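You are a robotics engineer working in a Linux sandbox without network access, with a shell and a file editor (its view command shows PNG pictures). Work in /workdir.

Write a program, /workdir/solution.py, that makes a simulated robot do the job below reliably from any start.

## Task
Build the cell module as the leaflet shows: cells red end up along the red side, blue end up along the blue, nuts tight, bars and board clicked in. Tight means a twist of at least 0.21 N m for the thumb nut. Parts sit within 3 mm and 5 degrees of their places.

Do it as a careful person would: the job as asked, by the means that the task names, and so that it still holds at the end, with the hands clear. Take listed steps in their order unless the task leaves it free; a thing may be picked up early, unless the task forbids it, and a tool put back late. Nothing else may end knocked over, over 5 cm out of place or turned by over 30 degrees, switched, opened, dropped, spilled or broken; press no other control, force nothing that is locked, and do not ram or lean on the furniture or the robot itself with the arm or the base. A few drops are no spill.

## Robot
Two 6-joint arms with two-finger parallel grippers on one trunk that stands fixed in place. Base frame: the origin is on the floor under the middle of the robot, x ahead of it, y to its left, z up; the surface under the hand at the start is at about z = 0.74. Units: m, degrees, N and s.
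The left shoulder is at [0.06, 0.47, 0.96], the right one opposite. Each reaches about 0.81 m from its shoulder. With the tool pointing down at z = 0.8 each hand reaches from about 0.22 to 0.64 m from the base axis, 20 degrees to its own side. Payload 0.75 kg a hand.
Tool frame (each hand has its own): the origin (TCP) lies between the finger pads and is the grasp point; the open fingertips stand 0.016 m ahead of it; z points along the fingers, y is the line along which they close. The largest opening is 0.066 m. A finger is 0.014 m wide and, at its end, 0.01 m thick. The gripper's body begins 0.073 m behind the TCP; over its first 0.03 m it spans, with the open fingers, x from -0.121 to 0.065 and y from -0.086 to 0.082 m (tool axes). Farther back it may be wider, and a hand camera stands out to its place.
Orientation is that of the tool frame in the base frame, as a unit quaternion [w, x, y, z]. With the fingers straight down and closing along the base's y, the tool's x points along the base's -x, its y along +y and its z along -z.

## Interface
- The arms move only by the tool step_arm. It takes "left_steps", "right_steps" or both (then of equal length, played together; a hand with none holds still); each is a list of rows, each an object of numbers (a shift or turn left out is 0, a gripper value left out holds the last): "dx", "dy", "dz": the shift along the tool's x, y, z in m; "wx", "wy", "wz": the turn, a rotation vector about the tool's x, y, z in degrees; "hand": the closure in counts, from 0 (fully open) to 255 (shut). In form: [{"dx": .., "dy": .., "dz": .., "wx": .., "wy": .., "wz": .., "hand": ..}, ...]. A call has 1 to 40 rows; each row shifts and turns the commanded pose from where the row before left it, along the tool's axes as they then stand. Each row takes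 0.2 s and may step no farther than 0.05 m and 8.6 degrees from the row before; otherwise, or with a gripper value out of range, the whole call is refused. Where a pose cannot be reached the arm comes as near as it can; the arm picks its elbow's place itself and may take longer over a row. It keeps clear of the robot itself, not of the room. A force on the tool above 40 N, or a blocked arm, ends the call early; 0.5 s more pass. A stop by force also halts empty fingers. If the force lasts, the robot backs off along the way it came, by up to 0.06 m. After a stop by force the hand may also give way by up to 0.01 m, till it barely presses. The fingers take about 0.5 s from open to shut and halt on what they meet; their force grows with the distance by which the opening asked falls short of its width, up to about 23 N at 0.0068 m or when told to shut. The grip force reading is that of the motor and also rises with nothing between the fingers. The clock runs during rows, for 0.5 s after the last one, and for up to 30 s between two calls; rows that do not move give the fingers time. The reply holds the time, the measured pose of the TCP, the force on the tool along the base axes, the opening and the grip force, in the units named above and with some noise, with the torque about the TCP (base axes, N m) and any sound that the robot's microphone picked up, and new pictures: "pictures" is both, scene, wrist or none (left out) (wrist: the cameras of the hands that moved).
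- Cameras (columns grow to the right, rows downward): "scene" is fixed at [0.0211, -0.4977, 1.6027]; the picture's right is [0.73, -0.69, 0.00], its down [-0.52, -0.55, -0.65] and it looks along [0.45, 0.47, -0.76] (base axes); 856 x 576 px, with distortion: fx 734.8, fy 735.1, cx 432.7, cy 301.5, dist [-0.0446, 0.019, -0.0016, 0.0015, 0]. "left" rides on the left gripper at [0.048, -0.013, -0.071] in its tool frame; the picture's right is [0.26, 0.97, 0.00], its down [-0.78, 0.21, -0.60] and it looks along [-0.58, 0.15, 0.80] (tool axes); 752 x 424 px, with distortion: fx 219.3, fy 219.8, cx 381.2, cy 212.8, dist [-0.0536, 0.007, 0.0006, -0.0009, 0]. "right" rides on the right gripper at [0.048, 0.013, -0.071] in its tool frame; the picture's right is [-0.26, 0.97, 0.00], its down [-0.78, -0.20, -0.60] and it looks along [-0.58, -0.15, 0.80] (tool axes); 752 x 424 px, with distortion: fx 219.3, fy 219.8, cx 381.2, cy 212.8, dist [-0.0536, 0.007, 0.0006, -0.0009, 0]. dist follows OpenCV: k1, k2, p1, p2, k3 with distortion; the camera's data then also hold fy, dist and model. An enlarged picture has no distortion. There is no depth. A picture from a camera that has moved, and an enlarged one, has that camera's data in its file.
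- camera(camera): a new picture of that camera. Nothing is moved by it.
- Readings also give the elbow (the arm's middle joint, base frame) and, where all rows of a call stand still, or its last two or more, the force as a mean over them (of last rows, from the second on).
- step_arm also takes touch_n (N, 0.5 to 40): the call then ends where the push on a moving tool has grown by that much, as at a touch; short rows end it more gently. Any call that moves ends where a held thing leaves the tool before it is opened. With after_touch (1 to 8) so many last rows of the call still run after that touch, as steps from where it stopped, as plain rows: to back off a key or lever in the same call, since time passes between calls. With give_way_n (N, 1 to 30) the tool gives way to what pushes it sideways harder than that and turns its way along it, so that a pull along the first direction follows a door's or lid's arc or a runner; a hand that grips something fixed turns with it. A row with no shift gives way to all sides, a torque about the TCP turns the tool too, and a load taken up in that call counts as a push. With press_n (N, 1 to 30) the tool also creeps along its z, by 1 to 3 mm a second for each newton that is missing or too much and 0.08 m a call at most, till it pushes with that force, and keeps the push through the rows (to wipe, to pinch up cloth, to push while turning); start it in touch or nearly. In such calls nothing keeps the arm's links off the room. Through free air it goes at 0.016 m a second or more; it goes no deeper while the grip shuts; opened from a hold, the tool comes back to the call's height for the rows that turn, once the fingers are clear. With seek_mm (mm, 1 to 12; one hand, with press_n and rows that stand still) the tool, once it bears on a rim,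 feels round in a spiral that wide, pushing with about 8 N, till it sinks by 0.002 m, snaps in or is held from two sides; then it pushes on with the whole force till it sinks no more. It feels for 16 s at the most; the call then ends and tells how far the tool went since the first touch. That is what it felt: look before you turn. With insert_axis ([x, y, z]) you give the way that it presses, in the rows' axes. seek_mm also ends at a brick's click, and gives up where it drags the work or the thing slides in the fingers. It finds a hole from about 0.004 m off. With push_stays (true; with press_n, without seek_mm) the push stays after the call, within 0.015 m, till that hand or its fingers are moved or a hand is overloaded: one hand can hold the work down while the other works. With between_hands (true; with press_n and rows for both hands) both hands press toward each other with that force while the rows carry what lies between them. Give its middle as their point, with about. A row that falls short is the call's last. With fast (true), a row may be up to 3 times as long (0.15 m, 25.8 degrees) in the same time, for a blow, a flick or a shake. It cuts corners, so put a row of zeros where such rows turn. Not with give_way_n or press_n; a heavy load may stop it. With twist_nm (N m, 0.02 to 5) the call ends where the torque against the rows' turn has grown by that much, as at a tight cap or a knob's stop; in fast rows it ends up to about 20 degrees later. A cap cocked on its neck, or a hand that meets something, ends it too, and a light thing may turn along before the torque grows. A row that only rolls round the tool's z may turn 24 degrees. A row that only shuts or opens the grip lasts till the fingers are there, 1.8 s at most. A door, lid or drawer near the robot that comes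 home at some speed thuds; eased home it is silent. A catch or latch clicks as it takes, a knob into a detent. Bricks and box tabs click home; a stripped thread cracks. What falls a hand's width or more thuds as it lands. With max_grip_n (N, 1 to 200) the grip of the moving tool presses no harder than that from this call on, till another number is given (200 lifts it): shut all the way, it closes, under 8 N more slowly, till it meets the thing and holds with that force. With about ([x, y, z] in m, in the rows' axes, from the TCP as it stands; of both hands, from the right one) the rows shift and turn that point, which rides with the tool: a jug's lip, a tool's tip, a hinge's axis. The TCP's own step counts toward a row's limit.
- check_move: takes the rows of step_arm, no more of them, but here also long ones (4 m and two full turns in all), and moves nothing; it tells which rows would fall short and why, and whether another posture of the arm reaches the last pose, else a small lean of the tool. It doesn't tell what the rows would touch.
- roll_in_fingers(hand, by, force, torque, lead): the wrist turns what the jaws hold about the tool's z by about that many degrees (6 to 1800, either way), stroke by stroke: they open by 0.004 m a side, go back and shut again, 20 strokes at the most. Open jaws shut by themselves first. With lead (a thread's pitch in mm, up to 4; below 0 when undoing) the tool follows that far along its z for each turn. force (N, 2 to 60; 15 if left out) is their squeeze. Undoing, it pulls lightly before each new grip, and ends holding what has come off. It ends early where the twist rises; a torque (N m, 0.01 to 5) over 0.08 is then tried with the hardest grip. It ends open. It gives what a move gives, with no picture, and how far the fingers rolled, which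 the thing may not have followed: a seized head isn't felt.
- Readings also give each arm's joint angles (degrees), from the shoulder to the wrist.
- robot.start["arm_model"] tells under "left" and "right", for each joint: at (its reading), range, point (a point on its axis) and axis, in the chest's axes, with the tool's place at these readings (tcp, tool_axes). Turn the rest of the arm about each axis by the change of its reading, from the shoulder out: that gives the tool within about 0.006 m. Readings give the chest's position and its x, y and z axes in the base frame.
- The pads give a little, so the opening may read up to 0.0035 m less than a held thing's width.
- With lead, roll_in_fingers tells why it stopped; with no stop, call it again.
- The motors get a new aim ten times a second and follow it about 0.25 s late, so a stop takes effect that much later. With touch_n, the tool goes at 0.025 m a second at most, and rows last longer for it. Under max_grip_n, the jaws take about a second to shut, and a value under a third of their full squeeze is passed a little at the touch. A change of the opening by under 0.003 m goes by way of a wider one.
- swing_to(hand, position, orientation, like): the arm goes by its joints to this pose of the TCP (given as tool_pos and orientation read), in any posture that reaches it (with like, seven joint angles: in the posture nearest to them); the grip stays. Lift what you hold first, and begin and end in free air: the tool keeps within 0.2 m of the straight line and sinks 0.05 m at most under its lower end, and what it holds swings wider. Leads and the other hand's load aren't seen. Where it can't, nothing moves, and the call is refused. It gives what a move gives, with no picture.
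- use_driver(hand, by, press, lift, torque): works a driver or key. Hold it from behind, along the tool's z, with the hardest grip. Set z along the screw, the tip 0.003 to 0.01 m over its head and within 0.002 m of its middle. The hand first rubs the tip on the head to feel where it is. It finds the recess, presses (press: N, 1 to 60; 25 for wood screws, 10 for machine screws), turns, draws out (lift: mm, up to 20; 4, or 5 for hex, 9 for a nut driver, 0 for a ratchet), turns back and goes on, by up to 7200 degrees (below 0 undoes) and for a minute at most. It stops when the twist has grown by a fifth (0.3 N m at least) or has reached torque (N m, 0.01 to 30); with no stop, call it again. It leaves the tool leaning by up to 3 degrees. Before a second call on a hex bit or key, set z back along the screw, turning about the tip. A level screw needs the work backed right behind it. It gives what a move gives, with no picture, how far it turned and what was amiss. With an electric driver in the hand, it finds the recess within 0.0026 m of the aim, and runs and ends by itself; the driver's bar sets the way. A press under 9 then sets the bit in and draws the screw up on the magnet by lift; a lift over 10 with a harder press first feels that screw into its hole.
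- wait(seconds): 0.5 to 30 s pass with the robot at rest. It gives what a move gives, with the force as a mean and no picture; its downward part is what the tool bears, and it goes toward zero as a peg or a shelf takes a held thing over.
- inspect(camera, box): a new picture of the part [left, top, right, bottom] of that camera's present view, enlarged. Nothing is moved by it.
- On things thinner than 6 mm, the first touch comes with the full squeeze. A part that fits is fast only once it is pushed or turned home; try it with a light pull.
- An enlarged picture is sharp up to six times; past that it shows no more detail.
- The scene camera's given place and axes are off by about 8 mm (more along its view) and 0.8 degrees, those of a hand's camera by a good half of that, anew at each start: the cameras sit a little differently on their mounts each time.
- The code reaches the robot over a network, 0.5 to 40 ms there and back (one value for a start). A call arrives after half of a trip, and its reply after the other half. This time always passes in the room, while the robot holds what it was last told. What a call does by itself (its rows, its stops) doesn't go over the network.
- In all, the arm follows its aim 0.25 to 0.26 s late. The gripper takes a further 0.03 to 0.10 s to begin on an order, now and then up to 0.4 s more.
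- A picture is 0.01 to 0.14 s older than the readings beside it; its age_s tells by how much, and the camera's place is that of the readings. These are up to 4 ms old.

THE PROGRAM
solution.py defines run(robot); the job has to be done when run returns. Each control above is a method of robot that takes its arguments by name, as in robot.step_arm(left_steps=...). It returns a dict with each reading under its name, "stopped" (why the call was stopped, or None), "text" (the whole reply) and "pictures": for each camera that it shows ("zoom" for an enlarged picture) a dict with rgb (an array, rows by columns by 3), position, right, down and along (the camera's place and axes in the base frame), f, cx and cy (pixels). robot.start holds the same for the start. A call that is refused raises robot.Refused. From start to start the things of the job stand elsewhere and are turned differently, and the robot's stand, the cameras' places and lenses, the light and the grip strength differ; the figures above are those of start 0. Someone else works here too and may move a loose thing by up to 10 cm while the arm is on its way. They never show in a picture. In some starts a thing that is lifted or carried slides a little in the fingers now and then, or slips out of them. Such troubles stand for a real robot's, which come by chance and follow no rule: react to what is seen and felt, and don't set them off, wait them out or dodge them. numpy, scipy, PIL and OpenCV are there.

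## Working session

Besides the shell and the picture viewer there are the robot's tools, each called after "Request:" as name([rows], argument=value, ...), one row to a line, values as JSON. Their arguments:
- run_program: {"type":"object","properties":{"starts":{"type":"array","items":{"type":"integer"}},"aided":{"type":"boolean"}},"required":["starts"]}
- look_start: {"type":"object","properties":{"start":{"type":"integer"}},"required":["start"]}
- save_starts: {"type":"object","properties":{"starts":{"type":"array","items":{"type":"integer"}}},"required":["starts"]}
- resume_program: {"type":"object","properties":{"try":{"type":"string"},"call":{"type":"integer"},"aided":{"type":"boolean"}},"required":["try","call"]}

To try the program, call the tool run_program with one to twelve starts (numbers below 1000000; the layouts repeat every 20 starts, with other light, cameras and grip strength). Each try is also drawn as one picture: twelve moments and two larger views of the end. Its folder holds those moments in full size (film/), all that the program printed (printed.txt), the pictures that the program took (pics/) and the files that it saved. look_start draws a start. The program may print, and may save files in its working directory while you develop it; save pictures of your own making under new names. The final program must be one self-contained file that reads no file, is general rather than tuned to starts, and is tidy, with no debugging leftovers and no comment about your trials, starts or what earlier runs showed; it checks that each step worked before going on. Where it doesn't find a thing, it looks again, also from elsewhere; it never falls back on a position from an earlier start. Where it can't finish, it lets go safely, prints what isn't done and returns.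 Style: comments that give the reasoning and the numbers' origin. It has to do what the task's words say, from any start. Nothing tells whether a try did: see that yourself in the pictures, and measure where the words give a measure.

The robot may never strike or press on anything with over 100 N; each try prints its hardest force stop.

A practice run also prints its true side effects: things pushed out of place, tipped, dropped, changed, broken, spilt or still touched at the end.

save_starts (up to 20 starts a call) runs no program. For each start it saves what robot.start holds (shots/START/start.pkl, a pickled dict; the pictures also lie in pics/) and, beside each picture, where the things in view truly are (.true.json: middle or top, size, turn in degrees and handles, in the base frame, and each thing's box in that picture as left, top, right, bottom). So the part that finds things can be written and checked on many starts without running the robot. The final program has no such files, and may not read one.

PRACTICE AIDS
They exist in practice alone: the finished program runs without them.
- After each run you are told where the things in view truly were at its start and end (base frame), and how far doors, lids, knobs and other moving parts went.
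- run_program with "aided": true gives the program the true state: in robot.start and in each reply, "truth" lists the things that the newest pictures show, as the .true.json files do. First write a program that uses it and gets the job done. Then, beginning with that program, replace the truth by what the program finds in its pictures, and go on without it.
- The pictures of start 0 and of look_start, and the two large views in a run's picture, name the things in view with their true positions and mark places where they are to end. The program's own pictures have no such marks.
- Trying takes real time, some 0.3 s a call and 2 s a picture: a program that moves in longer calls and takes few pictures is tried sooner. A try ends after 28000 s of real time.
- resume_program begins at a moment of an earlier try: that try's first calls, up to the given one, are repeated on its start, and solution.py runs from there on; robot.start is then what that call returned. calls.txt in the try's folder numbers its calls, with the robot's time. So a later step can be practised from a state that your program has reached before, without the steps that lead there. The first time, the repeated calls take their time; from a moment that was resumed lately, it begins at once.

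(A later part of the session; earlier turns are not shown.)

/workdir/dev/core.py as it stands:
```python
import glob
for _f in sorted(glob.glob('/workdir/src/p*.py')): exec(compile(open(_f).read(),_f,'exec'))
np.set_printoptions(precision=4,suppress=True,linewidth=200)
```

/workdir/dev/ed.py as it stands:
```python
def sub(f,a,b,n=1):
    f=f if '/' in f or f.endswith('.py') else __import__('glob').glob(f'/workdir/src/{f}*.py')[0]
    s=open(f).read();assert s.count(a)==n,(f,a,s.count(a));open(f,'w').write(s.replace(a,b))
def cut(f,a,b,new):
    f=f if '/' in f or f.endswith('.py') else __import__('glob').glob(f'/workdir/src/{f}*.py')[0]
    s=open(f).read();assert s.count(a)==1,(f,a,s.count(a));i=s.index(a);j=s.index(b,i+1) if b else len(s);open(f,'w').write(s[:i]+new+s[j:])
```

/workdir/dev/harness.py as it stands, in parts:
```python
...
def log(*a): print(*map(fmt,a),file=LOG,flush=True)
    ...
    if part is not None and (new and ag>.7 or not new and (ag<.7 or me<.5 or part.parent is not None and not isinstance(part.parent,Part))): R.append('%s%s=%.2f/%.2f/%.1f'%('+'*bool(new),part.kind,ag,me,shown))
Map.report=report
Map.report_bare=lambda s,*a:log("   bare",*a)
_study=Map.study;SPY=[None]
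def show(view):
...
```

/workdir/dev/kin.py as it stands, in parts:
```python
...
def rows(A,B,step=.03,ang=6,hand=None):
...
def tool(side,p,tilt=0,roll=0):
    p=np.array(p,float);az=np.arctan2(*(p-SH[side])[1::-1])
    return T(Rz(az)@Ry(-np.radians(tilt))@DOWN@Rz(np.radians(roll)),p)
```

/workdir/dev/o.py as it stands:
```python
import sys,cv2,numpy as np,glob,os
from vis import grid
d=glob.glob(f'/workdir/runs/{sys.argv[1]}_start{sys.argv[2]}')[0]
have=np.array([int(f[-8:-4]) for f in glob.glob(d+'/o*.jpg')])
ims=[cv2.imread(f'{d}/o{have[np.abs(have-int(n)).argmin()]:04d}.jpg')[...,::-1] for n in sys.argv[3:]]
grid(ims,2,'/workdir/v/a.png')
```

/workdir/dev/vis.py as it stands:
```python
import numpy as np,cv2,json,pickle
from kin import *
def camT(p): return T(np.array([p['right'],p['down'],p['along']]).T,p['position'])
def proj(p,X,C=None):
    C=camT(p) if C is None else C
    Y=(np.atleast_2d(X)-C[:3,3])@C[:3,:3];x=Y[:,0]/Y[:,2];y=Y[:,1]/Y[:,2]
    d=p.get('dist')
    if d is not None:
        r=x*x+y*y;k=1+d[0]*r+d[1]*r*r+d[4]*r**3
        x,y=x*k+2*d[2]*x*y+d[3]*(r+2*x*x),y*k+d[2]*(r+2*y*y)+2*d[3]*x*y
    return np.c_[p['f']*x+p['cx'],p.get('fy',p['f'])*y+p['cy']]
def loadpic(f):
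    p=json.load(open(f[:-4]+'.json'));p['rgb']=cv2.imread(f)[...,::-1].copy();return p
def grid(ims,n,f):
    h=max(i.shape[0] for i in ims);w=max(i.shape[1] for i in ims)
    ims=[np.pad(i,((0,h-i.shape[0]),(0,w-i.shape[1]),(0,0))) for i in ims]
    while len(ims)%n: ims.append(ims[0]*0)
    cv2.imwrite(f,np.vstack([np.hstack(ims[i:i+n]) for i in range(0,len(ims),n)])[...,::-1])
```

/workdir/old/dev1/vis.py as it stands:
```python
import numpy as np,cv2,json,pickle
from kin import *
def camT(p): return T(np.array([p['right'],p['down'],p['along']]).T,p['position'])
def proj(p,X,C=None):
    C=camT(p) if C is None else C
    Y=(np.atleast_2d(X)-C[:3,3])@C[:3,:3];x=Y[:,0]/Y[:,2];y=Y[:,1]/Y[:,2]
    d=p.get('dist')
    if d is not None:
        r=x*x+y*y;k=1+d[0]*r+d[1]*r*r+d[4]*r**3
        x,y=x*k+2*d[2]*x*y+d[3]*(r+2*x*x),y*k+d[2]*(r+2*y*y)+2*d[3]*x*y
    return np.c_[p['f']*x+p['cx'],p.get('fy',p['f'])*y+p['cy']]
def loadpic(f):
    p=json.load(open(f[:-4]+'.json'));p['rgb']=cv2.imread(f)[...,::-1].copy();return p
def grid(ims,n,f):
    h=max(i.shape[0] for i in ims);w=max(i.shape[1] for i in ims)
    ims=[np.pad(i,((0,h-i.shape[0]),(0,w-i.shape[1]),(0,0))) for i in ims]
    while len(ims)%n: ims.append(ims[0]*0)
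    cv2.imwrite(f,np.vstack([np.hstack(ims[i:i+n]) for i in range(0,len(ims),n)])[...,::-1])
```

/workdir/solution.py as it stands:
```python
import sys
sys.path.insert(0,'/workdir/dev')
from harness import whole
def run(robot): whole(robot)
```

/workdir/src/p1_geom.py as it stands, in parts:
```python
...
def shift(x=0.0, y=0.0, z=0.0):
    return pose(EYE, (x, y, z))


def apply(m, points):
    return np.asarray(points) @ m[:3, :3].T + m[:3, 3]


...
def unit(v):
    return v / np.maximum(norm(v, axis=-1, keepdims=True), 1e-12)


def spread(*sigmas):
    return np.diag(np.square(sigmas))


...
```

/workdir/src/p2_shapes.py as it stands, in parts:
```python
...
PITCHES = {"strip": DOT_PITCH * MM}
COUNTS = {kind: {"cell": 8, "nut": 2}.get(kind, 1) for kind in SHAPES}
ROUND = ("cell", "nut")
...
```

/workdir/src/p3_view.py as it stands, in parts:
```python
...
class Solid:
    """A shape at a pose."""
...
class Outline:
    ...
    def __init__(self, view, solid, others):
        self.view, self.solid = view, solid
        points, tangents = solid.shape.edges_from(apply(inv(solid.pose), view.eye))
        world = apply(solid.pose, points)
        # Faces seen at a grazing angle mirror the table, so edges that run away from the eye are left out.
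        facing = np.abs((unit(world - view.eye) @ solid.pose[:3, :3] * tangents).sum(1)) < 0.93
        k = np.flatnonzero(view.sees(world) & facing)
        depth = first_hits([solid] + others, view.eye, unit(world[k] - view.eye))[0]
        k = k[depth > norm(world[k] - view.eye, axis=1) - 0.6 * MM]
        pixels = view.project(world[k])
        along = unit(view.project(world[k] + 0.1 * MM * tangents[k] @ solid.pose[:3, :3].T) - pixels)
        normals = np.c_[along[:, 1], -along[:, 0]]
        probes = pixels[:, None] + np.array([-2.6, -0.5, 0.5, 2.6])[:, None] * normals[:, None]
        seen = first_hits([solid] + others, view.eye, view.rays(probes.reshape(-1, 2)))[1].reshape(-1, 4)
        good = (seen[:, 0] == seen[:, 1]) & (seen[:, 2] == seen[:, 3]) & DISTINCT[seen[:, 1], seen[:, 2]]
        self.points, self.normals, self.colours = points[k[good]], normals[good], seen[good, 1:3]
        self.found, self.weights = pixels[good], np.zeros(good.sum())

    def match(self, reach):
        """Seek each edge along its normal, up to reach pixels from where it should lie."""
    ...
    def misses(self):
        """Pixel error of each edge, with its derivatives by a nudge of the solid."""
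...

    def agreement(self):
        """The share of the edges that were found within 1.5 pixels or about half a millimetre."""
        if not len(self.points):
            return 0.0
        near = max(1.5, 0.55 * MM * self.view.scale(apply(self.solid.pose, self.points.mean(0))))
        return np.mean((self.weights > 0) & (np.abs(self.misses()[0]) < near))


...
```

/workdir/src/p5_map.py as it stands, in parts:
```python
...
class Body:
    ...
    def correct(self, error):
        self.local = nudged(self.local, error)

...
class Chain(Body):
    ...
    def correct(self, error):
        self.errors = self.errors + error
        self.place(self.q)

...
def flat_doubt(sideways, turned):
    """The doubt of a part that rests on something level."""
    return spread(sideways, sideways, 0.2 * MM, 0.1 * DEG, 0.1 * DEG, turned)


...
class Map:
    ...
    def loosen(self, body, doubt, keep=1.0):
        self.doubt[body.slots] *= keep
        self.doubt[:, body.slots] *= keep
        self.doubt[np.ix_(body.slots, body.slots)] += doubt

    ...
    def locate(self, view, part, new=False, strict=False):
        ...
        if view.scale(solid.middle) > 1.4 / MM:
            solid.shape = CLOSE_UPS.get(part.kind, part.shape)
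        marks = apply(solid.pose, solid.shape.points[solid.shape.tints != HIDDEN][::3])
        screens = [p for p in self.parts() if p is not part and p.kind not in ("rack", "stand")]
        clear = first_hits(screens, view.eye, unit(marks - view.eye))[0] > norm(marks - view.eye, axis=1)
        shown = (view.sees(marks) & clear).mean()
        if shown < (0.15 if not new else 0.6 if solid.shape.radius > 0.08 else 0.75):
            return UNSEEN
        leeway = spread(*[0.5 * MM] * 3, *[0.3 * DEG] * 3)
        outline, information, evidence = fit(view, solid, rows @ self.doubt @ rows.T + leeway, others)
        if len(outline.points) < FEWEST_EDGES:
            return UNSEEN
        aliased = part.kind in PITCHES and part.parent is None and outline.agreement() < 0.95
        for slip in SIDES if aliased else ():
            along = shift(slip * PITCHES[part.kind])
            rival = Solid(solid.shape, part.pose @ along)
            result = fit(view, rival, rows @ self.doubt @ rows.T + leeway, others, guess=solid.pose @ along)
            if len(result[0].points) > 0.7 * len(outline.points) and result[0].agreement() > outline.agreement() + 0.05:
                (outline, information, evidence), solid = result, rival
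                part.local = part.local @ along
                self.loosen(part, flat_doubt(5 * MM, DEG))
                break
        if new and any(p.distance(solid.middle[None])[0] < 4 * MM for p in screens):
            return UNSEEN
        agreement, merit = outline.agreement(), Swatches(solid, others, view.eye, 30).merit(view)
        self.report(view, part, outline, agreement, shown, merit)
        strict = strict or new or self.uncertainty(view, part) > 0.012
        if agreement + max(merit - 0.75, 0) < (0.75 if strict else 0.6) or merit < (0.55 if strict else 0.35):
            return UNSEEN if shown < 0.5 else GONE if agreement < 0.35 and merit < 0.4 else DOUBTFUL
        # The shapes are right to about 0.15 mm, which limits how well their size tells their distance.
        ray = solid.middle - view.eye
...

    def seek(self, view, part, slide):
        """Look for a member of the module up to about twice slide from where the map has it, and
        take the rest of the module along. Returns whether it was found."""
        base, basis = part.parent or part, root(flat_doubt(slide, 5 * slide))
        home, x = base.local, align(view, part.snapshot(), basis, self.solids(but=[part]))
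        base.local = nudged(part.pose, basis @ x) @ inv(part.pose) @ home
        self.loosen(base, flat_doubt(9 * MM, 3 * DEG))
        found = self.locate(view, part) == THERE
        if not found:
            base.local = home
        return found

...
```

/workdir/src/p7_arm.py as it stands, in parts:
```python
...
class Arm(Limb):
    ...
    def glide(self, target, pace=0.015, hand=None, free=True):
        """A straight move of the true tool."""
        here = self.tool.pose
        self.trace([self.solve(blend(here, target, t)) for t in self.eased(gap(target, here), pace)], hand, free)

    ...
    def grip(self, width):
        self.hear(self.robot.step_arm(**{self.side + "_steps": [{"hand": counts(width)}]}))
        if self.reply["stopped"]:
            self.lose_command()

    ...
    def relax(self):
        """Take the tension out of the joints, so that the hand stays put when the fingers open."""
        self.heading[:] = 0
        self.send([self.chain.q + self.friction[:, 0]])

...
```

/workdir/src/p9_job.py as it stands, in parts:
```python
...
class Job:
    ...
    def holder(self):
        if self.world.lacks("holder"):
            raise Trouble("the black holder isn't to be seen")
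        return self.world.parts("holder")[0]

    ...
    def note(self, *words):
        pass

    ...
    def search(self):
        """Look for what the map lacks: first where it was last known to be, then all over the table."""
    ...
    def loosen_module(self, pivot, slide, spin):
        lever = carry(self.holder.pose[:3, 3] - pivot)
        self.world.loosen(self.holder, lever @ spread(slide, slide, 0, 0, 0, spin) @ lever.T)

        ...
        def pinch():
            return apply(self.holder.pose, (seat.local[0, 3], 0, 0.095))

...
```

```bash
cd /workdir; sed -n 321,617p src/p9_job.py
```

```text
    def loosen_module(self, pivot, slide, spin):
        lever = carry(self.holder.pose[:3, 3] - pivot)
        self.world.loosen(self.holder, lever @ spread(slide, slide, 0, 0, 0, spin) @ lever.T)

    def draw_near(self, seat):
        """A nut needs an upright hand. Where neither reaches so far, pull the module nearer by that stud."""
        def pinch():
            return apply(self.holder.pose, (seat.local[0, 3], 0, 0.095))

        arm = min(self.arms, key=lambda arm: norm((pinch() - arm.chain.foot()[:3, 3])[:2]))
        away = (pinch() - arm.chain.foot()[:3, 3]) * (1, 1, 0)
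        # An upright hand reaches 0.59 m at the studs' height, and works well up to 0.02 m short of that.
        if norm(away) < 0.578:
            return
        for tilt in np.arange(8, 41, 4) * DEG:
            way = hand_pose((0, 0, 0), np.arctan2(away[1], away[0]), tilt) @ shift(*-PINCH)
            if arm.strain(shift(*pinch()) @ way) < 1:
                break
        arm.travel(shift(*pinch()) @ way, 0.06, hand=0.045)
        self.look(arm)
        arm.descend(shift(*pinch()) @ way, 0, 0.06, pace=0.008)
        arm.grip(0)
        pull = -(norm(away) - 0.565) * unit(away)
        arm.glide(shift(*pull) @ arm.tool.pose, pace=0.003, free=False)
        self.holder.correct(np.r_[pull, 0, 0, 0])
        self.loosen_module(pinch(), 2 * MM, 0.3 * DEG * norm(pull) / MM)
        self.note("drawn", arm.opening, pull)
        arm.relax()
        arm.grip(0.045)
        arm.descend(arm.tool.pose, 0.09, 0)
        self.look(arm)

    def slack(self, nut):
        """How far a nut still stands over the top."""
        return nut.local[2, 3] - DECK * MM

    def screw(self, seat, leave=None):
        """Turn a nut down till it leaves no more than so much slack or, without that, till it is tight."""
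        self.draw_near(seat)
        nut, grasp = seat.part, grasps("nut")[0]
        cost, arm, _ = choose(self.arms, [Station("nut", nut.pose, [], seating=True)], grasp)
        if cost == np.inf:
            raise Trouble("no hand can stand upright over a nut")

        def over(spot, wrist):
            # 3 mm higher than on the table, so that the fingertips clear the bars' frames.
            tool = shift(*spot[:2], nut.pose[2, 3] + 3 * MM) @ grasp.local
            return tool @ pose(rz(wrist - arm.solve(tool)[5]))

        # The camera tells the nut's height best with the top in the same picture.
        inward = self.holder.pose @ seat.local @ pose(rz(np.pi * (seat.local[0, 3] > 0))) @ grasp.local
        inward, opening = np.clip(arm.solve(inward)[5], -STROKE / 2, STROKE / 2), grasp.width + 0.012
        arm.travel(over(nut.middle, inward), 0.04, hand=opening)
        self.look(arm)
        self.check_module(arm)
        arm.descend(over(nut.middle, inward), 0.012, 0.04, pace=0.008)
        anchor = None
        for _ in range(16):
            self.look(arm)
            self.note("slack", self.slack(nut) / MM, self.holder.pose[:3, 3], yaw_of(self.holder.pose) / DEG)
            if leave is not None and self.slack(nut) < leave:
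                return
            arm.roll(-STROKE / 2 - arm.chain.q[5], 22 * DEG)
            spot = nut.middle if anchor is None else (arm.chain.tool_at(anchor) @ arm.tool.local)[:3, 3]
            base = over(spot, -STROKE / 2)
            arm.descend(base, 0, arm.height_over(base), pace=0.004)
            arm.grip(0)
            anchor = arm.chain.q if anchor is None else anchor
            self.note("grip", arm.opening, gap(arm.tool.pose, base))
            if not arm.grips(grasp.width):
                arm.grip(opening)
                raise Trouble("the nut wasn't between the fingers")
            begin = arm.chain.q[5]
            tight = self.stroke(arm, base, near=self.slack(nut) < 2 * MM and leave is None)
            nut.correct(np.r_[0, 0, -LEAD * MM * (arm.chain.q[5] - begin) / (2 * np.pi), 0, 0, 0])
            self.world.loosen(nut, spread(0, 0, 0.5 * MM, 0, 0, 0))
            self.loosen_module(nut.pose[:3, 3], MM, (4 if tight else 1) * DEG)
            arm.relax()
            arm.grip(opening)
            arm.descend(arm.tool.pose, 0.013, 0, pace=0.006)
            arm.roll(inward - arm.chain.q[5], 22 * DEG)
            if tight:
                self.look(arm)
                self.note("done", self.slack(nut) / MM, self.holder.pose[:3, 3], yaw_of(self.holder.pose) / DEG)
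                # The camera tells the slack to about a millimetre.
                if self.slack(nut) < 2 * MM:
                    return
                raise Trouble("a nut jammed on its way down")
        raise Trouble("a nut wouldn't run down")

    def stroke(self, arm, base, near):
        """Turn the gripped nut by one stroke. While it runs free, that goes in one sweep, under a light
        push that starts the thread; after that in short steps, reading the twist. Returns whether it is tight."""
        if not near:
            arm.push(base, 3)
            if not arm.roll(STROKE, 15 * DEG, 0.15):
                return False
        height, firm = arm.height_over(base), 0
        while arm.chain.q[5] < STROKE / 2:
            arm.roll((8 if arm.twist() < 0.18 else 3) * DEG, 4.1 * DEG)
            self.note("  ", arm.chain.q[5] / DEG, arm.twist())
            firm += arm.twist() > FIRM
            # Pads that slip on the nut also let the hand sink, and it must stay over the bars' frames.
            sunk = height - arm.height_over(base) > 2.5 * MM
            if arm.twist() > TIGHT or firm > 20 or sunk:
                self.note("firm", firm, height, arm.height_over(base))
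                return arm.twist() > TIGHT or firm > 2
        return False

    # ------------------------------------------------------------ routes

    def target(self, seat):
        solids = self.world.solids(but=[arm.held for arm in self.arms])
        return Station(seat.kind, self.holder.pose @ seat.local, solids, seat.depth + 0.012, seating=True)

    def spots(self, part, rest):
        """Stations in the middle of the table at which a part can be left with room all round it."""
        others, points = self.world.solids(but=[part]), apply(rest, part.shape.points)
        outline = np.array([(x, y, 0.01) for x, y in itertools.product(*np.linspace(points.min(0), points.max(0), 4).T[:2])])
        places = np.array(list(itertools.product(np.arange(0.34, 0.57, 0.03), np.arange(-0.45, 0.46, 0.03), [TABLE])))
        upright = part.kind in ROUND and abs(rest[2, 2]) > 0.9
        for yaw in [0] if upright else np.arange(0, 360 if part.kind == "top" else 180, 30) * DEG:
            covered = (places[:, None] + outline @ rz(yaw).T).reshape(-1, 3)
            room = np.min([solid.distance(covered) for solid in others]
                          + [norm((covered - spot)[:, :2], axis=1) for spot in self.shunned], 0)
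            for place in places[room.reshape(len(places), -1).min(1) > 0.03]:
                yield Station(part.kind, pose(rz(yaw), place) @ rest, others)

    def by_way_of_table(self, part, seat, target, arms, before=(), only=None):
        """Cost, arm, grasp and first spot of the best way to the seat with a stop on the table, or else
        with two, for these arms and the stations that they serve first."""
        # The board can't stand by itself.
        spots = list(self.spots(part, seat.rest)) if part.kind != "board" else []
        for station, arm, grasp in itertools.product(before, arms, grasps(part.kind)):
            station.best(arm, grasp)
        best = best_stop(arms, before, spots, target, only)
        for last in sorted(spots, key=lambda spot: least(self.arms, [spot, target]))[:12:4]:
            onward = choose(self.arms, [last, target])[0] + DETOUR
            if best[0] == np.inf and onward < np.inf:
                cost, *way = best_stop(arms, before, spots, last, only)
                best = (cost + onward, *way)
        return best

    def takings(self, taker, target):
        """The grasps with which a hand may take a part over, with the cost from there on, best first."""
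        ideal, listed = choose(self.arms, [target])[0], []
        for grasp in grasps(target.kind):
            if (target.where @ grasp.local)[2, 2] < -0.8:
                by_table = np.inf if target.kind == "board" else ideal + DETOUR + 1
                listed.append((grasp.cost + min(target.best(taker, grasp)[0], by_table), grasp))
        return [entry for entry in sorted(listed, key=first) if entry[0] < np.inf]

    def by_way_of_hands(self, source, target, giver):
        """Cost, arm and grasp of the best way to take up a part that the other hand has to take over."""
        best, takings = (np.inf, None, None), self.takings(giver.other, target)
        for bound, _, grasp in sorted(choices([giver], [source], None), key=first):
            if takings and bound + takings[0][0] + 2 * DETOUR < best[0]:
                onward = next((cost for cost, taking in takings if passes(grasp, taking)), np.inf)
                best = min(best, (grasp.cost + source.best(giver, grasp)[0] + onward + 2 * DETOUR, giver, grasp), key=first)
        return best

    def fetch(self, seat):
        """Take up the loose part that is the easiest to bring to this seat."""
        if seat.kind == "nut":
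            self.draw_near(seat)
        target = self.target(seat)
        sources = {part: Station(part.kind, part.pose, self.world.solids(but=[part]), picking=True)
                   for part in self.loose(seat.kind)}
        parts = sorted(sources, key=lambda part: least(self.arms, [sources[part]]))
        ready = [part for part in parts if part.pose[:3, 2] @ target.where[:3, 2] > 0.9]
        nearest = sorted(parts, key=lambda part: least(self.arms, [sources[part], target]))
        routes = [choose(self.arms, [sources[part], target]) + (part,) for part in nearest[:3]]
        for n, part in enumerate(ready[:3]):
            if min(map(first, routes)) > choose(self.arms, [target])[0] + DETOUR + 2 + 10 * n:
                routes.append(self.by_way_of_table(part, seat, target, self.arms, [sources[part]])[:3] + (part,))
        for part in [part for part in parts if part not in ready][:3]:
            routes += [self.by_way_of_hands(sources[part], target, arm) + (part,) for arm in self.arms]
        cost, arm, grasp, part = min(routes, key=first, default=(np.inf, None, None, None))
        if cost == np.inf:
            raise Trouble(f"no {seat.kind} lies where a hand can take it")
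        self.note("fetch", seat.kind, arm.side, grasp.tilt, "cost", cost, part.middle)
        self.take(arm, part, sources[part], grasp)

    def deliver(self, arm, seat):
        """Bring the held part one leg nearer to its seat."""
        target, detour = self.target(seat), (np.inf,)
        cost = choose([arm], [target], arm.grasp)[0]
        if cost > choose(self.arms, [target])[0] + DETOUR and (target.where @ arm.grasp.local)[2, 2] < -0.5:
            detour = self.by_way_of_table(arm.held, seat, target, [arm], only=arm.grasp)
        self.note("deliver", arm.side, arm.grasp.tilt, cost, detour[0])
        if detour[0] < cost:
            return self.set_down(arm, detour[3])
        if cost < np.inf:
            return self.insert(arm, seat, target)
        for _, grasp in self.takings(arm.other, target):
            cost, offer, way = meeting(arm, grasp) if passes(arm.grasp, grasp) else (np.inf, None, None)
            if cost < np.inf:
                return self.hand_over(arm, grasp, offer, way)
        raise Trouble(f"there is no way to bring the {seat.kind} to its seat")

    # ------------------------------------------------------------ the whole of it

    def recover(self):
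        """After a trouble: forget what has fallen from a hand, and lift the hands clear."""
        for arm in self.arms:
            if arm.held:
                arm.grip(0)
                if arm.empty():
                    self.lose(arm.held)
                    arm.held = None
            arm.rise()

    def persist(self, action, *arguments, tries=5):
        """Do something, and after a trouble recover and do it again."""
        for attempt in range(tries):
            try:
                if attempt:
                    self.recover()
                return action(*arguments)
            except (Trouble, self.robot.Refused) as trouble:
                self.note("TROUBLE", trouble)
                last = trouble
        raise Trouble(str(last))

    def advance(self, seat):
        holding = [arm for arm in self.arms if arm.held]
        if holding:
            return self.deliver(holding[0], seat)
        self.missing = min(self.missing, self.lacking())
        if self.lacking() > self.missing or not self.loose(seat.kind):
            self.search()
        self.fetch(seat)

    def fill(self, seat):
        """A part takes five legs at the most; the others are for one that slips out on the way."""
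        for _ in range(20):
            if seat.part:
                return
            self.mark()
            self.persist(self.advance, seat)
        raise Trouble(f"the {seat.kind} didn't get to its seat")

    def mark(self):
        pass

    def click_in(self, seat):
        """Each of these parts has to have snapped once more than it has popped. While the count is
        short, they are pressed, the latest first and most often."""
        self.fill(seat)
        filled = self.filled(CLICKING)
        for suspect in ([seat] * 2 + filled[::-1]) * 3:
            if self.snaps() < len(filled):
                self.mark()
                self.persist(self.press, suspect)
        if self.snaps() < len(filled):
            raise Trouble(f"the {seat.kind} wouldn't stay clicked in")

    def fasten(self, one, other):
        """One nut alone would tip the top up at the far stud, so the first is left a turn short till the
        second is tight. Tightening either adds to the load on both; the last pass proves it."""
        for seat, leave in ((one, 1.3 * MM), (other, None), (one, None), (other, None)):
            self.fill(seat)
            self.mark()
            self.persist(self.screw, seat, leave)

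    def build(self):
        self.persist(self.survey)
        while self.to_do:
            seats = self.steps[self.to_do[0]]
            if seats[0].kind == "nut":
                self.fasten(*seats)
            for seat in seats:
                (self.click_in if seat.kind in CLICKING else self.fill)(seat)
            self.to_do.pop(0)

    def put_away(self):
        """Leave on the table whatever a hand still holds, and take both hands out of the way."""
        self.recover()
        for arm in self.arms:
            if arm.held:
                spots = [spot for rest, _, _ in RESTS[arm.held.kind] for spot in self.spots(arm.held, rest)]
                spots.sort(key=lambda spot: least([arm], [spot], arm.grasp))
                spot = next((spot for spot in spots if spot.best(arm, arm.grasp)[0] < np.inf), None)
                if spot:
                    self.set_down(arm, spot)
        for arm in self.arms:
            arm.park()


def run(robot):
    job = Job(robot)
    for stage in (job.build, functools.partial(job.persist, job.put_away)):
        try:
            stage()
        except Trouble as trouble:
            print(f"Stopped: {trouble}.")
    print("Not done: " + "; ".join(job.to_do) + "." if job.to_do else "The module is built.")
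```

```bash
cd /workdir; cat > dev/build.py <<'EOF'
"""concatenate src/p*.py without the dev hooks -> /workdir/final.py (copy to solution.py to use)"""
import glob,re,sys
text=''.join(open(f).read() for f in sorted(glob.glob('/workdir/src/p*.py')))
hooks='note|show|mark|report|report_bare|step_note'
text=re.sub(r'\n    def (%s)\(self.*\):\n        pass\n'%hooks,'',text)
text=re.sub(r'(?m)^ +(self|self\.world|arm)\.(%s)\(.*\)\n'%hooks,'',text)
text=re.sub(r'(?m)^ +self\.misfit = .*\n','',text)
text=re.sub(r'(?m)^ +part\.score = .*\n','',text)
text=re.sub(r'(?m)^.*# dev\n','',text)
compile(text,'final','exec')
open('/workdir/final.py','w').write(text)
print(len(text.split('\n')),'lines; long:',[i+1 for i,l in enumerate(text.split('\n')) if len(l)>120])
print([l for l in text.split('\n') if re.search(r'\.(%s)\(|def (%s)\('%(hooks,hooks),l)])
EOF
python dev/build.py; cat dev/core.py; cat dev/ed.py; cat dev/rs.py dev/snap.py; cat dev/mock.py; python -m pyflakes final.py 2>&1 | head
```

```text
2176 lines; long: [1349, 1405, 1825, 2006, 2046]
[]
import glob
for _f in sorted(glob.glob('/workdir/src/p*.py')): exec(compile(open(_f).read(),_f,'exec'))
np.set_printoptions(precision=4,suppress=True,linewidth=200)
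def sub(f,a,b,n=1):
    f=f if '/' in f or f.endswith('.py') else __import__('glob').glob(f'/workdir/src/{f}*.py')[0]
    s=open(f).read();assert s.count(a)==n,(f,a,s.count(a));open(f,'w').write(s.replace(a,b))
def cut(f,a,b,new):
    f=f if '/' in f or f.endswith('.py') else __import__('glob').glob(f'/workdir/src/{f}*.py')[0]
    s=open(f).read();assert s.count(a)==1,(f,a,s.count(a));i=s.index(a);j=s.index(b,i+1) if b else len(s);open(f,'w').write(s[:i]+new+s[j:])
"""re-study snapshots: rs.py run start n [run start n ...] -> v/a.png"""
from snap import *
from vis import grid
import glob
os.chdir('/tmp');ims=[];a=sys.argv[1:]
for run,start,n in zip(a[::3],a[1::3],a[2::3]):
    have=np.array([int(f[-8:-4]) for f in glob.glob(f'/workdir/runs/{run}_start{start}/s[0-9]*.pkl')]);n=int(have[np.abs(have-int(n)).argmin()])
    job,arm,pic=snap(run,start,n);v=arm.view_of(pic);job.world.study(v,True)
    if arm.held: log('held',gap(arm.held.local,inv(arm.grasp.local)))
    ims.append(cv2.imread('/tmp/o%04d.jpg'%n)[...,::-1])
grid(ims,2,'/workdir/v/a.png')
from harness import *
import harness
class Dummy: n=0;clock=0
SPY[0]=Dummy();harness.LOG=sys.stdout
def snap(run,start,n):
    job,side,pic=U(open(f'/workdir/runs/{run}_start{start}/s{n:04d}.pkl','rb')).load();SPY[0].n=n
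    return job,[a for a in job.arms if a.side==side][0],pic
"""kinematic dry run of the planner on saved layouts, with the true map and no pictures"""
from tv import *
import sys,traceback
class Mock:
    Refused=Exception
    def __init__(s,st):
        s.start=st;s.p={k:pose_in(st,k) for k in('left','right')};s.w={k:.066 for k in s.p};s.rows=0;s.job=None;s.low=1;s.where=''
    def reply(s):
        r={'stopped':None,'text':''}
        for k,p in s.p.items():
            r[k+'_tool_pos']=p[:3,3];r[k+'_orientation']=np.roll(Rotation.from_matrix(p[:3,:3]).as_quat(),1);r[k+'_grip_width']=s.w[k];r[k+'_joint angles']=[0]*7
        return r
    def swing_to(s,**k): return s.reply()
    def step_arm(s,**k):
        for side in s.p:
            for row in k.get(side+'_steps',[]):
                d=np.array([row.get(n,0) for n in('dx','dy','dz','wx','wy','wz')]);s.rows+=1
                assert norm(d[:3])<.05 and norm(d[3:])<8.6
                s.p[side]=s.p[side]@pose(turn(d[3:]*DEG),d[:3])
                if 'hand' in row: s.w[side]=.066*(1-row['hand']/255) if row['hand']<255 else s.width
                if CHECK:
                    arm=[a for a in s.job.arms if a.side==side][0]
                    hand=Solid(hand_shape(round(s.w[side]/MM)),s.p[side])
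                    obs=[p.snapshot() for p in s.job.world.parts() if p not in(arm.held,arm.other.held,s.part)]
                    c=clearance(hand,obs+[Solid(hand_shape(round(s.w[arm.other.side]/MM)),s.p[arm.other.side])])
                    if c<s.low: s.low=c;s.where=[f.name for f in traceback.extract_stack() if 'p9' in f.filename][-1]+':'+s.kind
        return s.reply()
import os;CHECK=int(os.environ.get('CHECK',0));TOPPLE=int(os.environ.get('TOPPLE',0))
Arm.BIAS=Arm.BAND=np.zeros(6)
Arm.learn_friction=lambda *a:None
def sink(self,base,force,*a): self.glide(base);self.snaps+=force>10;return 0.
Arm.sink=sink
Arm.view=lambda *a:None;Map.bare=lambda *a:True;Job.check_module=lambda *a:None;Job.screw=lambda s,seat,l:s.draw_near(seat)
Arm.roll=lambda *a:None;Job.confirm=lambda *a:None
Map.study=lambda self,*a,**k:self.parts();Map.locate=lambda *a,**k:THERE
_c=Job.close_on
def close_on(self,arm,part,grasp,*a): self.robot.width=grasp.width-MM;return _c(self,arm,part,grasp,*a)
Job.close_on=close_on
_t=Job.take
def take(self,arm,part,*a): self.robot.part=part;return _t(self,arm,part,*a)
Job.take=take
def go(i):
    st=pickle.load(open(f'/workdir/shots/{i}/start.pkl','rb'));R=Mock(st);job=R.job=Job(R);out=[];t=time.time();R.part=None
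    for p in truth(i): job.world.add(p,np.eye(6)*1e-8)
    def note(self,*a):
        if a[0]=='TROUBLE': out.append(' !%s '%a[1])
        if a[0]=='fetch': out.append(' %s:'%(a[1][:2]))
        if a[0]=='deliver': out.append('>%s%d'%(a[1][0],a[2])+('T' if a[4]<a[3] else 'H' if a[3]==np.inf else '(%.0f)'%a[3]*int(a[3]>4)))
    Job.note=note
    if TOPPLE:
        for k in('strip','red bar','board','nut','cell'):
            p=job.world.parts(k)[0];p.local=pose(rz(yaw_of(p.pose)),[*p.pose[:2,3],TABLE])@RESTS[k][-1][0]
            if k=='board': job.world.remove(job.world.parts('stand')[0])
    Job.survey=Job.search=lambda s:None
    _f=Job.fill
    def fill(s,seat): R.kind=seat.kind;_f(s,seat)
    Job.fill=fill
    try: job.build();job.put_away()
    except Trouble as e: out.append(' STOP %s '%e)
    Job.fill=_f
    print(i,'%.0fs rows %.0fs low %.1f %s'%(time.time()-t,R.rows*.2,R.low/MM,R.where),''.join(out),flush=True)
if __name__=='__main__':
    for i in (map(int,sys.argv[1:]) if sys.argv[1:] else range(20)): go(i)
python3.13: No module named pyflakes
```

```bash
cd /workdir; grep -n "" runs/021_start4/log.txt | sed -n '/drawn/,+45p' | cut -c1-230 | head -80; df -h . | tail -1; free -m
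```

```text
242:626 t=1105 drawn 0.007 (-17.0 17.3 0.0)
243:   look#630 4 top=0.67/0.70/0.5 
244:630 t=1110 fetch nut right 32 cost 9.145 (656.0 -99.9 749.5)
245:   look#634 3 leaflet=0.53/0.66/0.7 
246:639 t=1138 took nut [-0.9 -0.2 -1.5|0.2 0.1 0.4] 0.0288
247:641 t=1140 slid? [-0.8 0.0 -1.5|0.0 0.1 0.0] False
248:CHECKPOINT 641
249:641 t=1140 deliver right 32 inf 7.227
250:   look#645 0 holder=0.36/0.80/0.3 top=0.36/0.39/0.4 nut=0.29/0.30/0.6 cell=0.00/0.60/0.2 
251:645 t=1151 slid? [-0.8 0.0 -1.5|0.0 0.1 0.0] False
252:   bare 1 199
253:   look#655 1 holder=0.25/0.83/0.3 cell=0.14/0.41/0.3 cell=0.28/0.58/0.2 
254:CHECKPOINT 655
255:655 t=1162 fetch nut left 0 cost 1.317 (342.3 -31.0 749.2)
256:   look#661 1 holder=0.41/0.74/0.4 top=0.56/0.59/0.3 cell=0.00/0.43/0.3 
257:   look#663 2 holder=0.67/0.76/0.2 
258:666 t=1189 took nut [-0.7 1.7 1.3|-0.1 -0.1 0.0] 0.0284
259:   look#668 1 nut=1.00/0.83/0.6 
260:CHECKPOINT 668
261:668 t=1191 deliver left 0 0.09808 inf
262:   look#672 4 holder=0.64/0.82/0.2 top=0.62/0.74/0.8 nut=0.11/0.61/0.5 nut=1.00/0.90/0.7 
263:   look#674 4 holder=0.64/0.55/0.2 nut=1.00/0.96/0.6 
264:675 t=1206 above [0.2 0.2 13.4|0.4 0.2 -0.1]
265:682 t=1212 sunk [1.2 -0.8 0.9|-0.1 -0.4 0.1] 0
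266:   look#684 4 holder=0.64/0.64/0.2 nut=0.72/0.88/0.6 
267:684 t=1212 seen [1.5 0.9 1.1|-0.6 -0.4 -0.0]
268:   look#688 3 holder=0.66/0.76/0.2 top=0.69/0.67/0.7 nut=0.15/0.38/0.3 nut=0.46/0.71/1.0 
269:688 t=1218 left [0.0 0.0 0.0|0.0 0.0 0.0] verdict 2 0
270:   look#691 5 holder=0.33/0.76/0.2 top=0.59/0.74/0.9 nut=0.00/0.47/0.7 holder=0.17/0.74/0.2 top=0.59/0.76/0.9 
271:CHECKPOINT 691
272:   look#694 2 holder=0.23/0.55/0.2 top=0.66/0.62/0.6 nut=0.20/0.62/1.0 cell=0.00/0.14/0.2 holder=0.13/0.57/0.2 
273:   look#696 2 holder=0.21/0.54/0.2 nut=0.40/0.55/1.0 holder=0.21/0.53/0.2 
274:696 t=1232 slack 7.105 (372.7 71.4 740.0) 3.357
275:699 t=1238 grip 0 [-0.2 -2.6 1.9|-0.4 -0.1 -0.0]
276:700 t=1240 TROUBLE the nut wasn't between the fingers
277:   look#705 2 holder=0.26/0.35/0.2 top=0.62/0.61/0.6 nut=0.08/0.35/1.0 cell=0.00/0.22/0.2 holder=0.07/0.65/0.2 
278:   look#707 2 holder=0.20/0.64/0.2 nut=0.05/0.27/1.0 holder=0.20/0.65/0.2 
279:707 t=1256 slack 7.102 (372.7 71.3 740.0) 3.363
280:710 t=1262 grip 0 [-1.6 -2.3 1.7|-0.0 -0.1 -0.3]
281:711 t=1264 TROUBLE the nut wasn't between the fingers
282:   look#716 3 holder=0.24/0.31/0.2 top=0.61/0.55/0.7 nut=0.35/0.68/1.0 cell=0.00/0.25/0.2 holder=0.05/0.65/0.2 
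283:   look#718 2 holder=0.23/0.63/0.2 nut=0.12/0.47/1.0 holder=0.20/0.63/0.2 
284:718 t=1280 slack 7.106 (372.6 71.4 740.0) 3.318
285:721 t=1287 grip 0 [1.8 0.4 2.0|-0.2 -0.3 0.0]
286:722 t=1289 TROUBLE the nut wasn't between the fingers
287:   look#727 2 holder=0.24/0.33/0.2 top=0.67/0.64/0.6 nut=0.26/0.64/1.0 holder=0.10/0.69/0.2 
/dev/vda        252G  4.6G   77G   6% /
               total        used        free      shared  buff/cache   available
Mem:            3987         372        3011          13         838        3614
Swap:              0           0           0
```

```bash
cd /workdir; python dev/o.py 021 4 630 672 674 691
```

```text
(no output)
```

View /workdir/v/a.png

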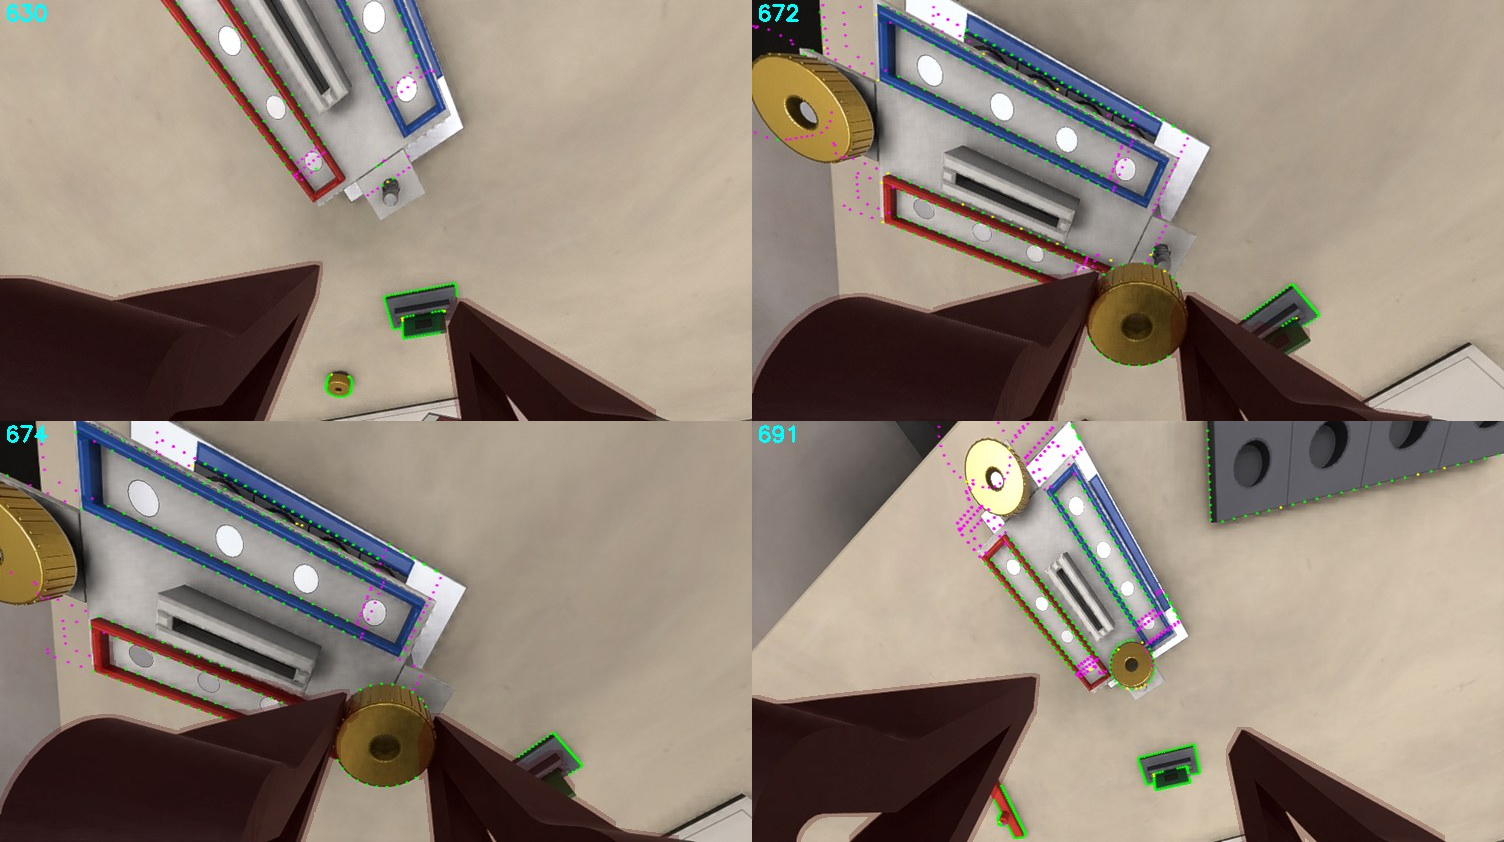

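```bash
cd /workdir; cat > /tmp/e.py <<'EOF'
from ed import *
sub('p3','''        self.found, self.weights = pixels[good], np.zeros(good.sum())
''','''        self.found, self.weights = pixels[good], np.zeros(good.sum())
        self.crosswise = np.abs(tangents[k[good], 0]) < 0.5
''')
sub('p3','''    def agreement(self):
        """The share of the edges that were found within 1.5 pixels or about half a millimetre."""''',
'''    def agreement(self, which=slice(None)):
        """The share of the edges that were found within 1.5 pixels or about half a millimetre."""''')
sub('p3','''        return np.mean((self.weights > 0) & (np.abs(self.misses()[0]) < near))
''','''        return np.mean(((self.weights > 0) & (np.abs(self.misses()[0]) < near))[which])
''')
cut('p5','''        leeway = spread(*[0.5 * MM] * 3, *[0.3 * DEG] * 3)
''','''        if new and any(''','''        doubt = rows @ self.doubt @ rows.T + spread(*[0.5 * MM] * 3, *[0.3 * DEG] * 3)
        result = fit(view, solid, doubt, others)
        if len(result[0].points) < FEWEST_EDGES:
            return UNSEEN
        outline, information, evidence = self.slide_along(part, result, doubt, others)
        solid = outline.solid
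''')
sub('p5','''    def seek(self, view, part, slide):
''','''    def slide_along(self, part, result, doubt, others):
        """A long part's long edges fit anywhere along it, and a row of like features fits one place along.
        If a shift along it fits clearly better than this result, it is moved there. Returns the better fit."""
        outline, base = result[0], part.parent if part.kind == "top" and isinstance(part.parent, Part) else part
        if base.parent is not None or part.kind not in LONG or outline.agreement() < 0.3:
            return result
        slips = [s * PITCHES[part.kind] for s in SIDES if part.kind in PITCHES and outline.agreement() < 0.95]
        if outline.crosswise.sum() > 5 and outline.agreement(outline.crosswise) < 0.4:
            slips += [s * slip * MM for slip in range(5, 31, 5) for s in SIDES]
        best, needed = None, outline.agreement() + (0.05 if part.kind in PITCHES else 0.12)
        for along in map(shift, slips):
            rival = fit(outline.view, Solid(outline.solid.shape, part.pose @ along), doubt + flat_doubt(2 * MM, 0),
                        others, guess=outline.solid.pose @ along)
            if (len(rival[0].points) > 0.7 * len(outline.points) and rival[0].agreement() > needed
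                    and rival[0].crosswise.sum() > 5 and rival[0].agreement(rival[0].crosswise) > 0.6):
                best, result, needed = along, rival, rival[0].agreement()
        if best is not None:
            self.report_slide(part, best, outline, result[0])  # dev
            base.local = part.pose @ best @ inv(part.pose) @ base.local
            self.loosen(base, flat_doubt(5 * MM, DEG))
        return result

    def seek(self, view, part, slide):
''')
sub('p2','''COUNTS = {kind''','''LONG = ("holder", "top", "strip", "red bar", "blue bar")
COUNTS = {kind''')
sub('p9','''        arm.grip(0)
        pull = -(norm(away) - 0.565) * unit(away)
        arm.glide(shift(*pull) @ arm.tool.pose, pace=0.003, free=False)
        self.holder.correct(np.r_[pull, 0, 0, 0])
        self.loosen_module(pinch(), 2 * MM, 0.3 * DEG * norm(pull) / MM)
        self.note("drawn", arm.opening, pull)
        arm.relax()
''','''        arm.grip(0)
        before = apply(arm.tool.pose, PINCH)
        arm.glide(shift(*-(norm(away) - 0.565) * unit(away)) @ arm.tool.pose, pace=0.003, free=False)
        arm.relax()
        # The module's drag pulls the soft arm aside, so it counts where the hand got to.
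        moved = (apply(arm.tool.pose, PINCH) - before) * (1, 1, 0)
        self.holder.correct(np.r_[moved, 0, 0, 0])
        self.loosen_module(pinch(), 5 * MM, 0.3 * DEG * norm(moved) / MM)
        self.note("drawn", arm.opening, moved)
''')
sub('dev/harness.py','''Map.report=report
''','''Map.report=report
Map.report_slide=lambda s,p,b,o,r:log("   SLIDE#%d"%SPY[0].n,p.kind,b[0,3]*1e3,"%.2f->%.2f"%(o.agreement(),r.agreement()),len(o.points),len(r.points))
''')
EOF
PYTHONPATH=dev python /tmp/e.py; cd dev; time python rs.py 021 4 630 021 4 645 021 4 672 021 4 691
```

```text
   look#417 17 strip=0.97/0.18/0.5 +red bar=1.00/1.01/1.0 
   look#417 17 strip=0.97/0.18/0.5 +red bar=1.00/1.01/1.0 
   look#417 17 strip=0.97/0.18/0.5 +red bar=1.00/1.01/1.0 
   look#417 17 strip=0.97/0.18/0.5 +red bar=1.00/1.01/1.0 
real	0m5.820s
user	0m5.663s
sys	0m0.144s
```

View /workdir/v/a.png

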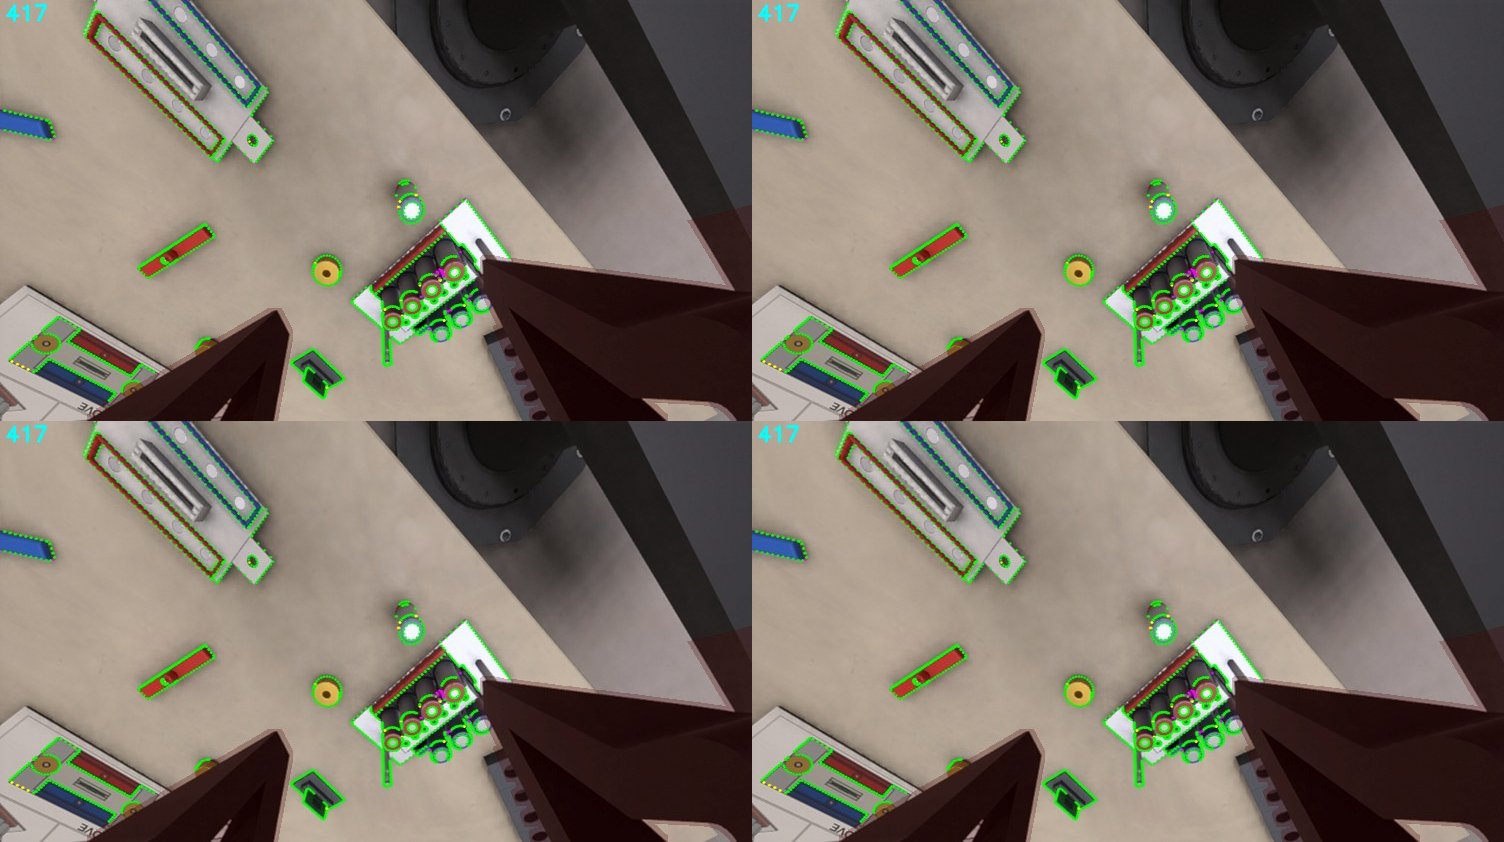

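```bash
cd /workdir/runs; for d in 021_*; do echo $d $(ls $d/s[0-9]*.pkl | wc -l) $(ls $d/s[0-9]*.pkl | tail -1) $(ls $d/o*.jpg | wc -l) $(ls $d/ck*.pkl | tail -1) $(du -sm $d | cut -f1); done; ls 021_start4 | grep -v '^[os][0-9]' | tr '\n' ' '; ls | tr '\n' ' '
```

```text
021_start10 32 021_start10/s0482.pkl 184 021_start10/ck0998.pkl 74
021_start11 18 021_start11/s0409.pkl 172 021_start11/ck0965.pkl 54
021_start12 12 021_start12/s0029.pkl 171 021_start12/ck0945.pkl 45
021_start13 19 021_start13/s0366.pkl 171 021_start13/ck0984.pkl 55
021_start15 98 021_start15/s0893.pkl 157 021_start15/ck0914.pkl 159
021_start2 19 021_start2/s0405.pkl 187 021_start2/ck1028.pkl 57
021_start4 14 021_start4/s0417.pkl 155 021_start4/ck0691.pkl 45
021_start7 37 021_start7/s0385.pkl 171 021_start7/ck0938.pkl 76
021_start8 81 021_start8/s0954.pkl 176 021_start8/ck0961.pkl 140
021_start9 54 021_start9/s0497.pkl 193 021_start9/ck0969.pkl 102
calls.txt ck0024.pkl ck0034.pkl ck0056.pkl ck0067.pkl ck0089.pkl ck0100.pkl ck0122.pkl ck0133.pkl ck0155.pkl ck0166.pkl ck0187.pkl ck0198.pkl ck0211.pkl ck0232.pkl ck0245.pkl ck0258.pkl ck0270.pkl ck0285.pkl ck0308.pkl ck0319.pkl ck0332.pkl ck0344.pkl ck0356.pkl ck0378.pkl ck0389.pkl ck0402.pkl ck0414.pkl ck0428.pkl ck0450.pkl ck0462.pkl ck0484.pkl ck0495.pkl ck0509.pkl ck0522.pkl ck0543.pkl ck0619.pkl ck0641.pkl ck0655.pkl ck0668.pkl ck0691.pkl log.txt printed.txt solution.py spy.txt 002_start1 003_start1 004_start0 005_start1 005_start12 005_start4 005_start9 006_start0 007_start0 007_start13 007_start15 007_start18 007_start2 007_start3 007_start6 007_start9 008_start0 008_start1 008_start3 008_start6 009_start0 009_start1 009_start2 010_start0 010_start1 010_start3 010_start6 011_start0 011_start1 011_start14 011_start2 011_start5 011_start6 012_start2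 013_start2 014_start2 015_start2 016_start2 017_start2 018_start2 019_start2 020_start0 020_start1 020_start13 020_start14 020_start3 020_start4 020_start5 020_start6 021_start10 021_start11 021_start12 021_start13 021_start15 021_start2 021_start4 021_start7 021_start8 021_start9 
```

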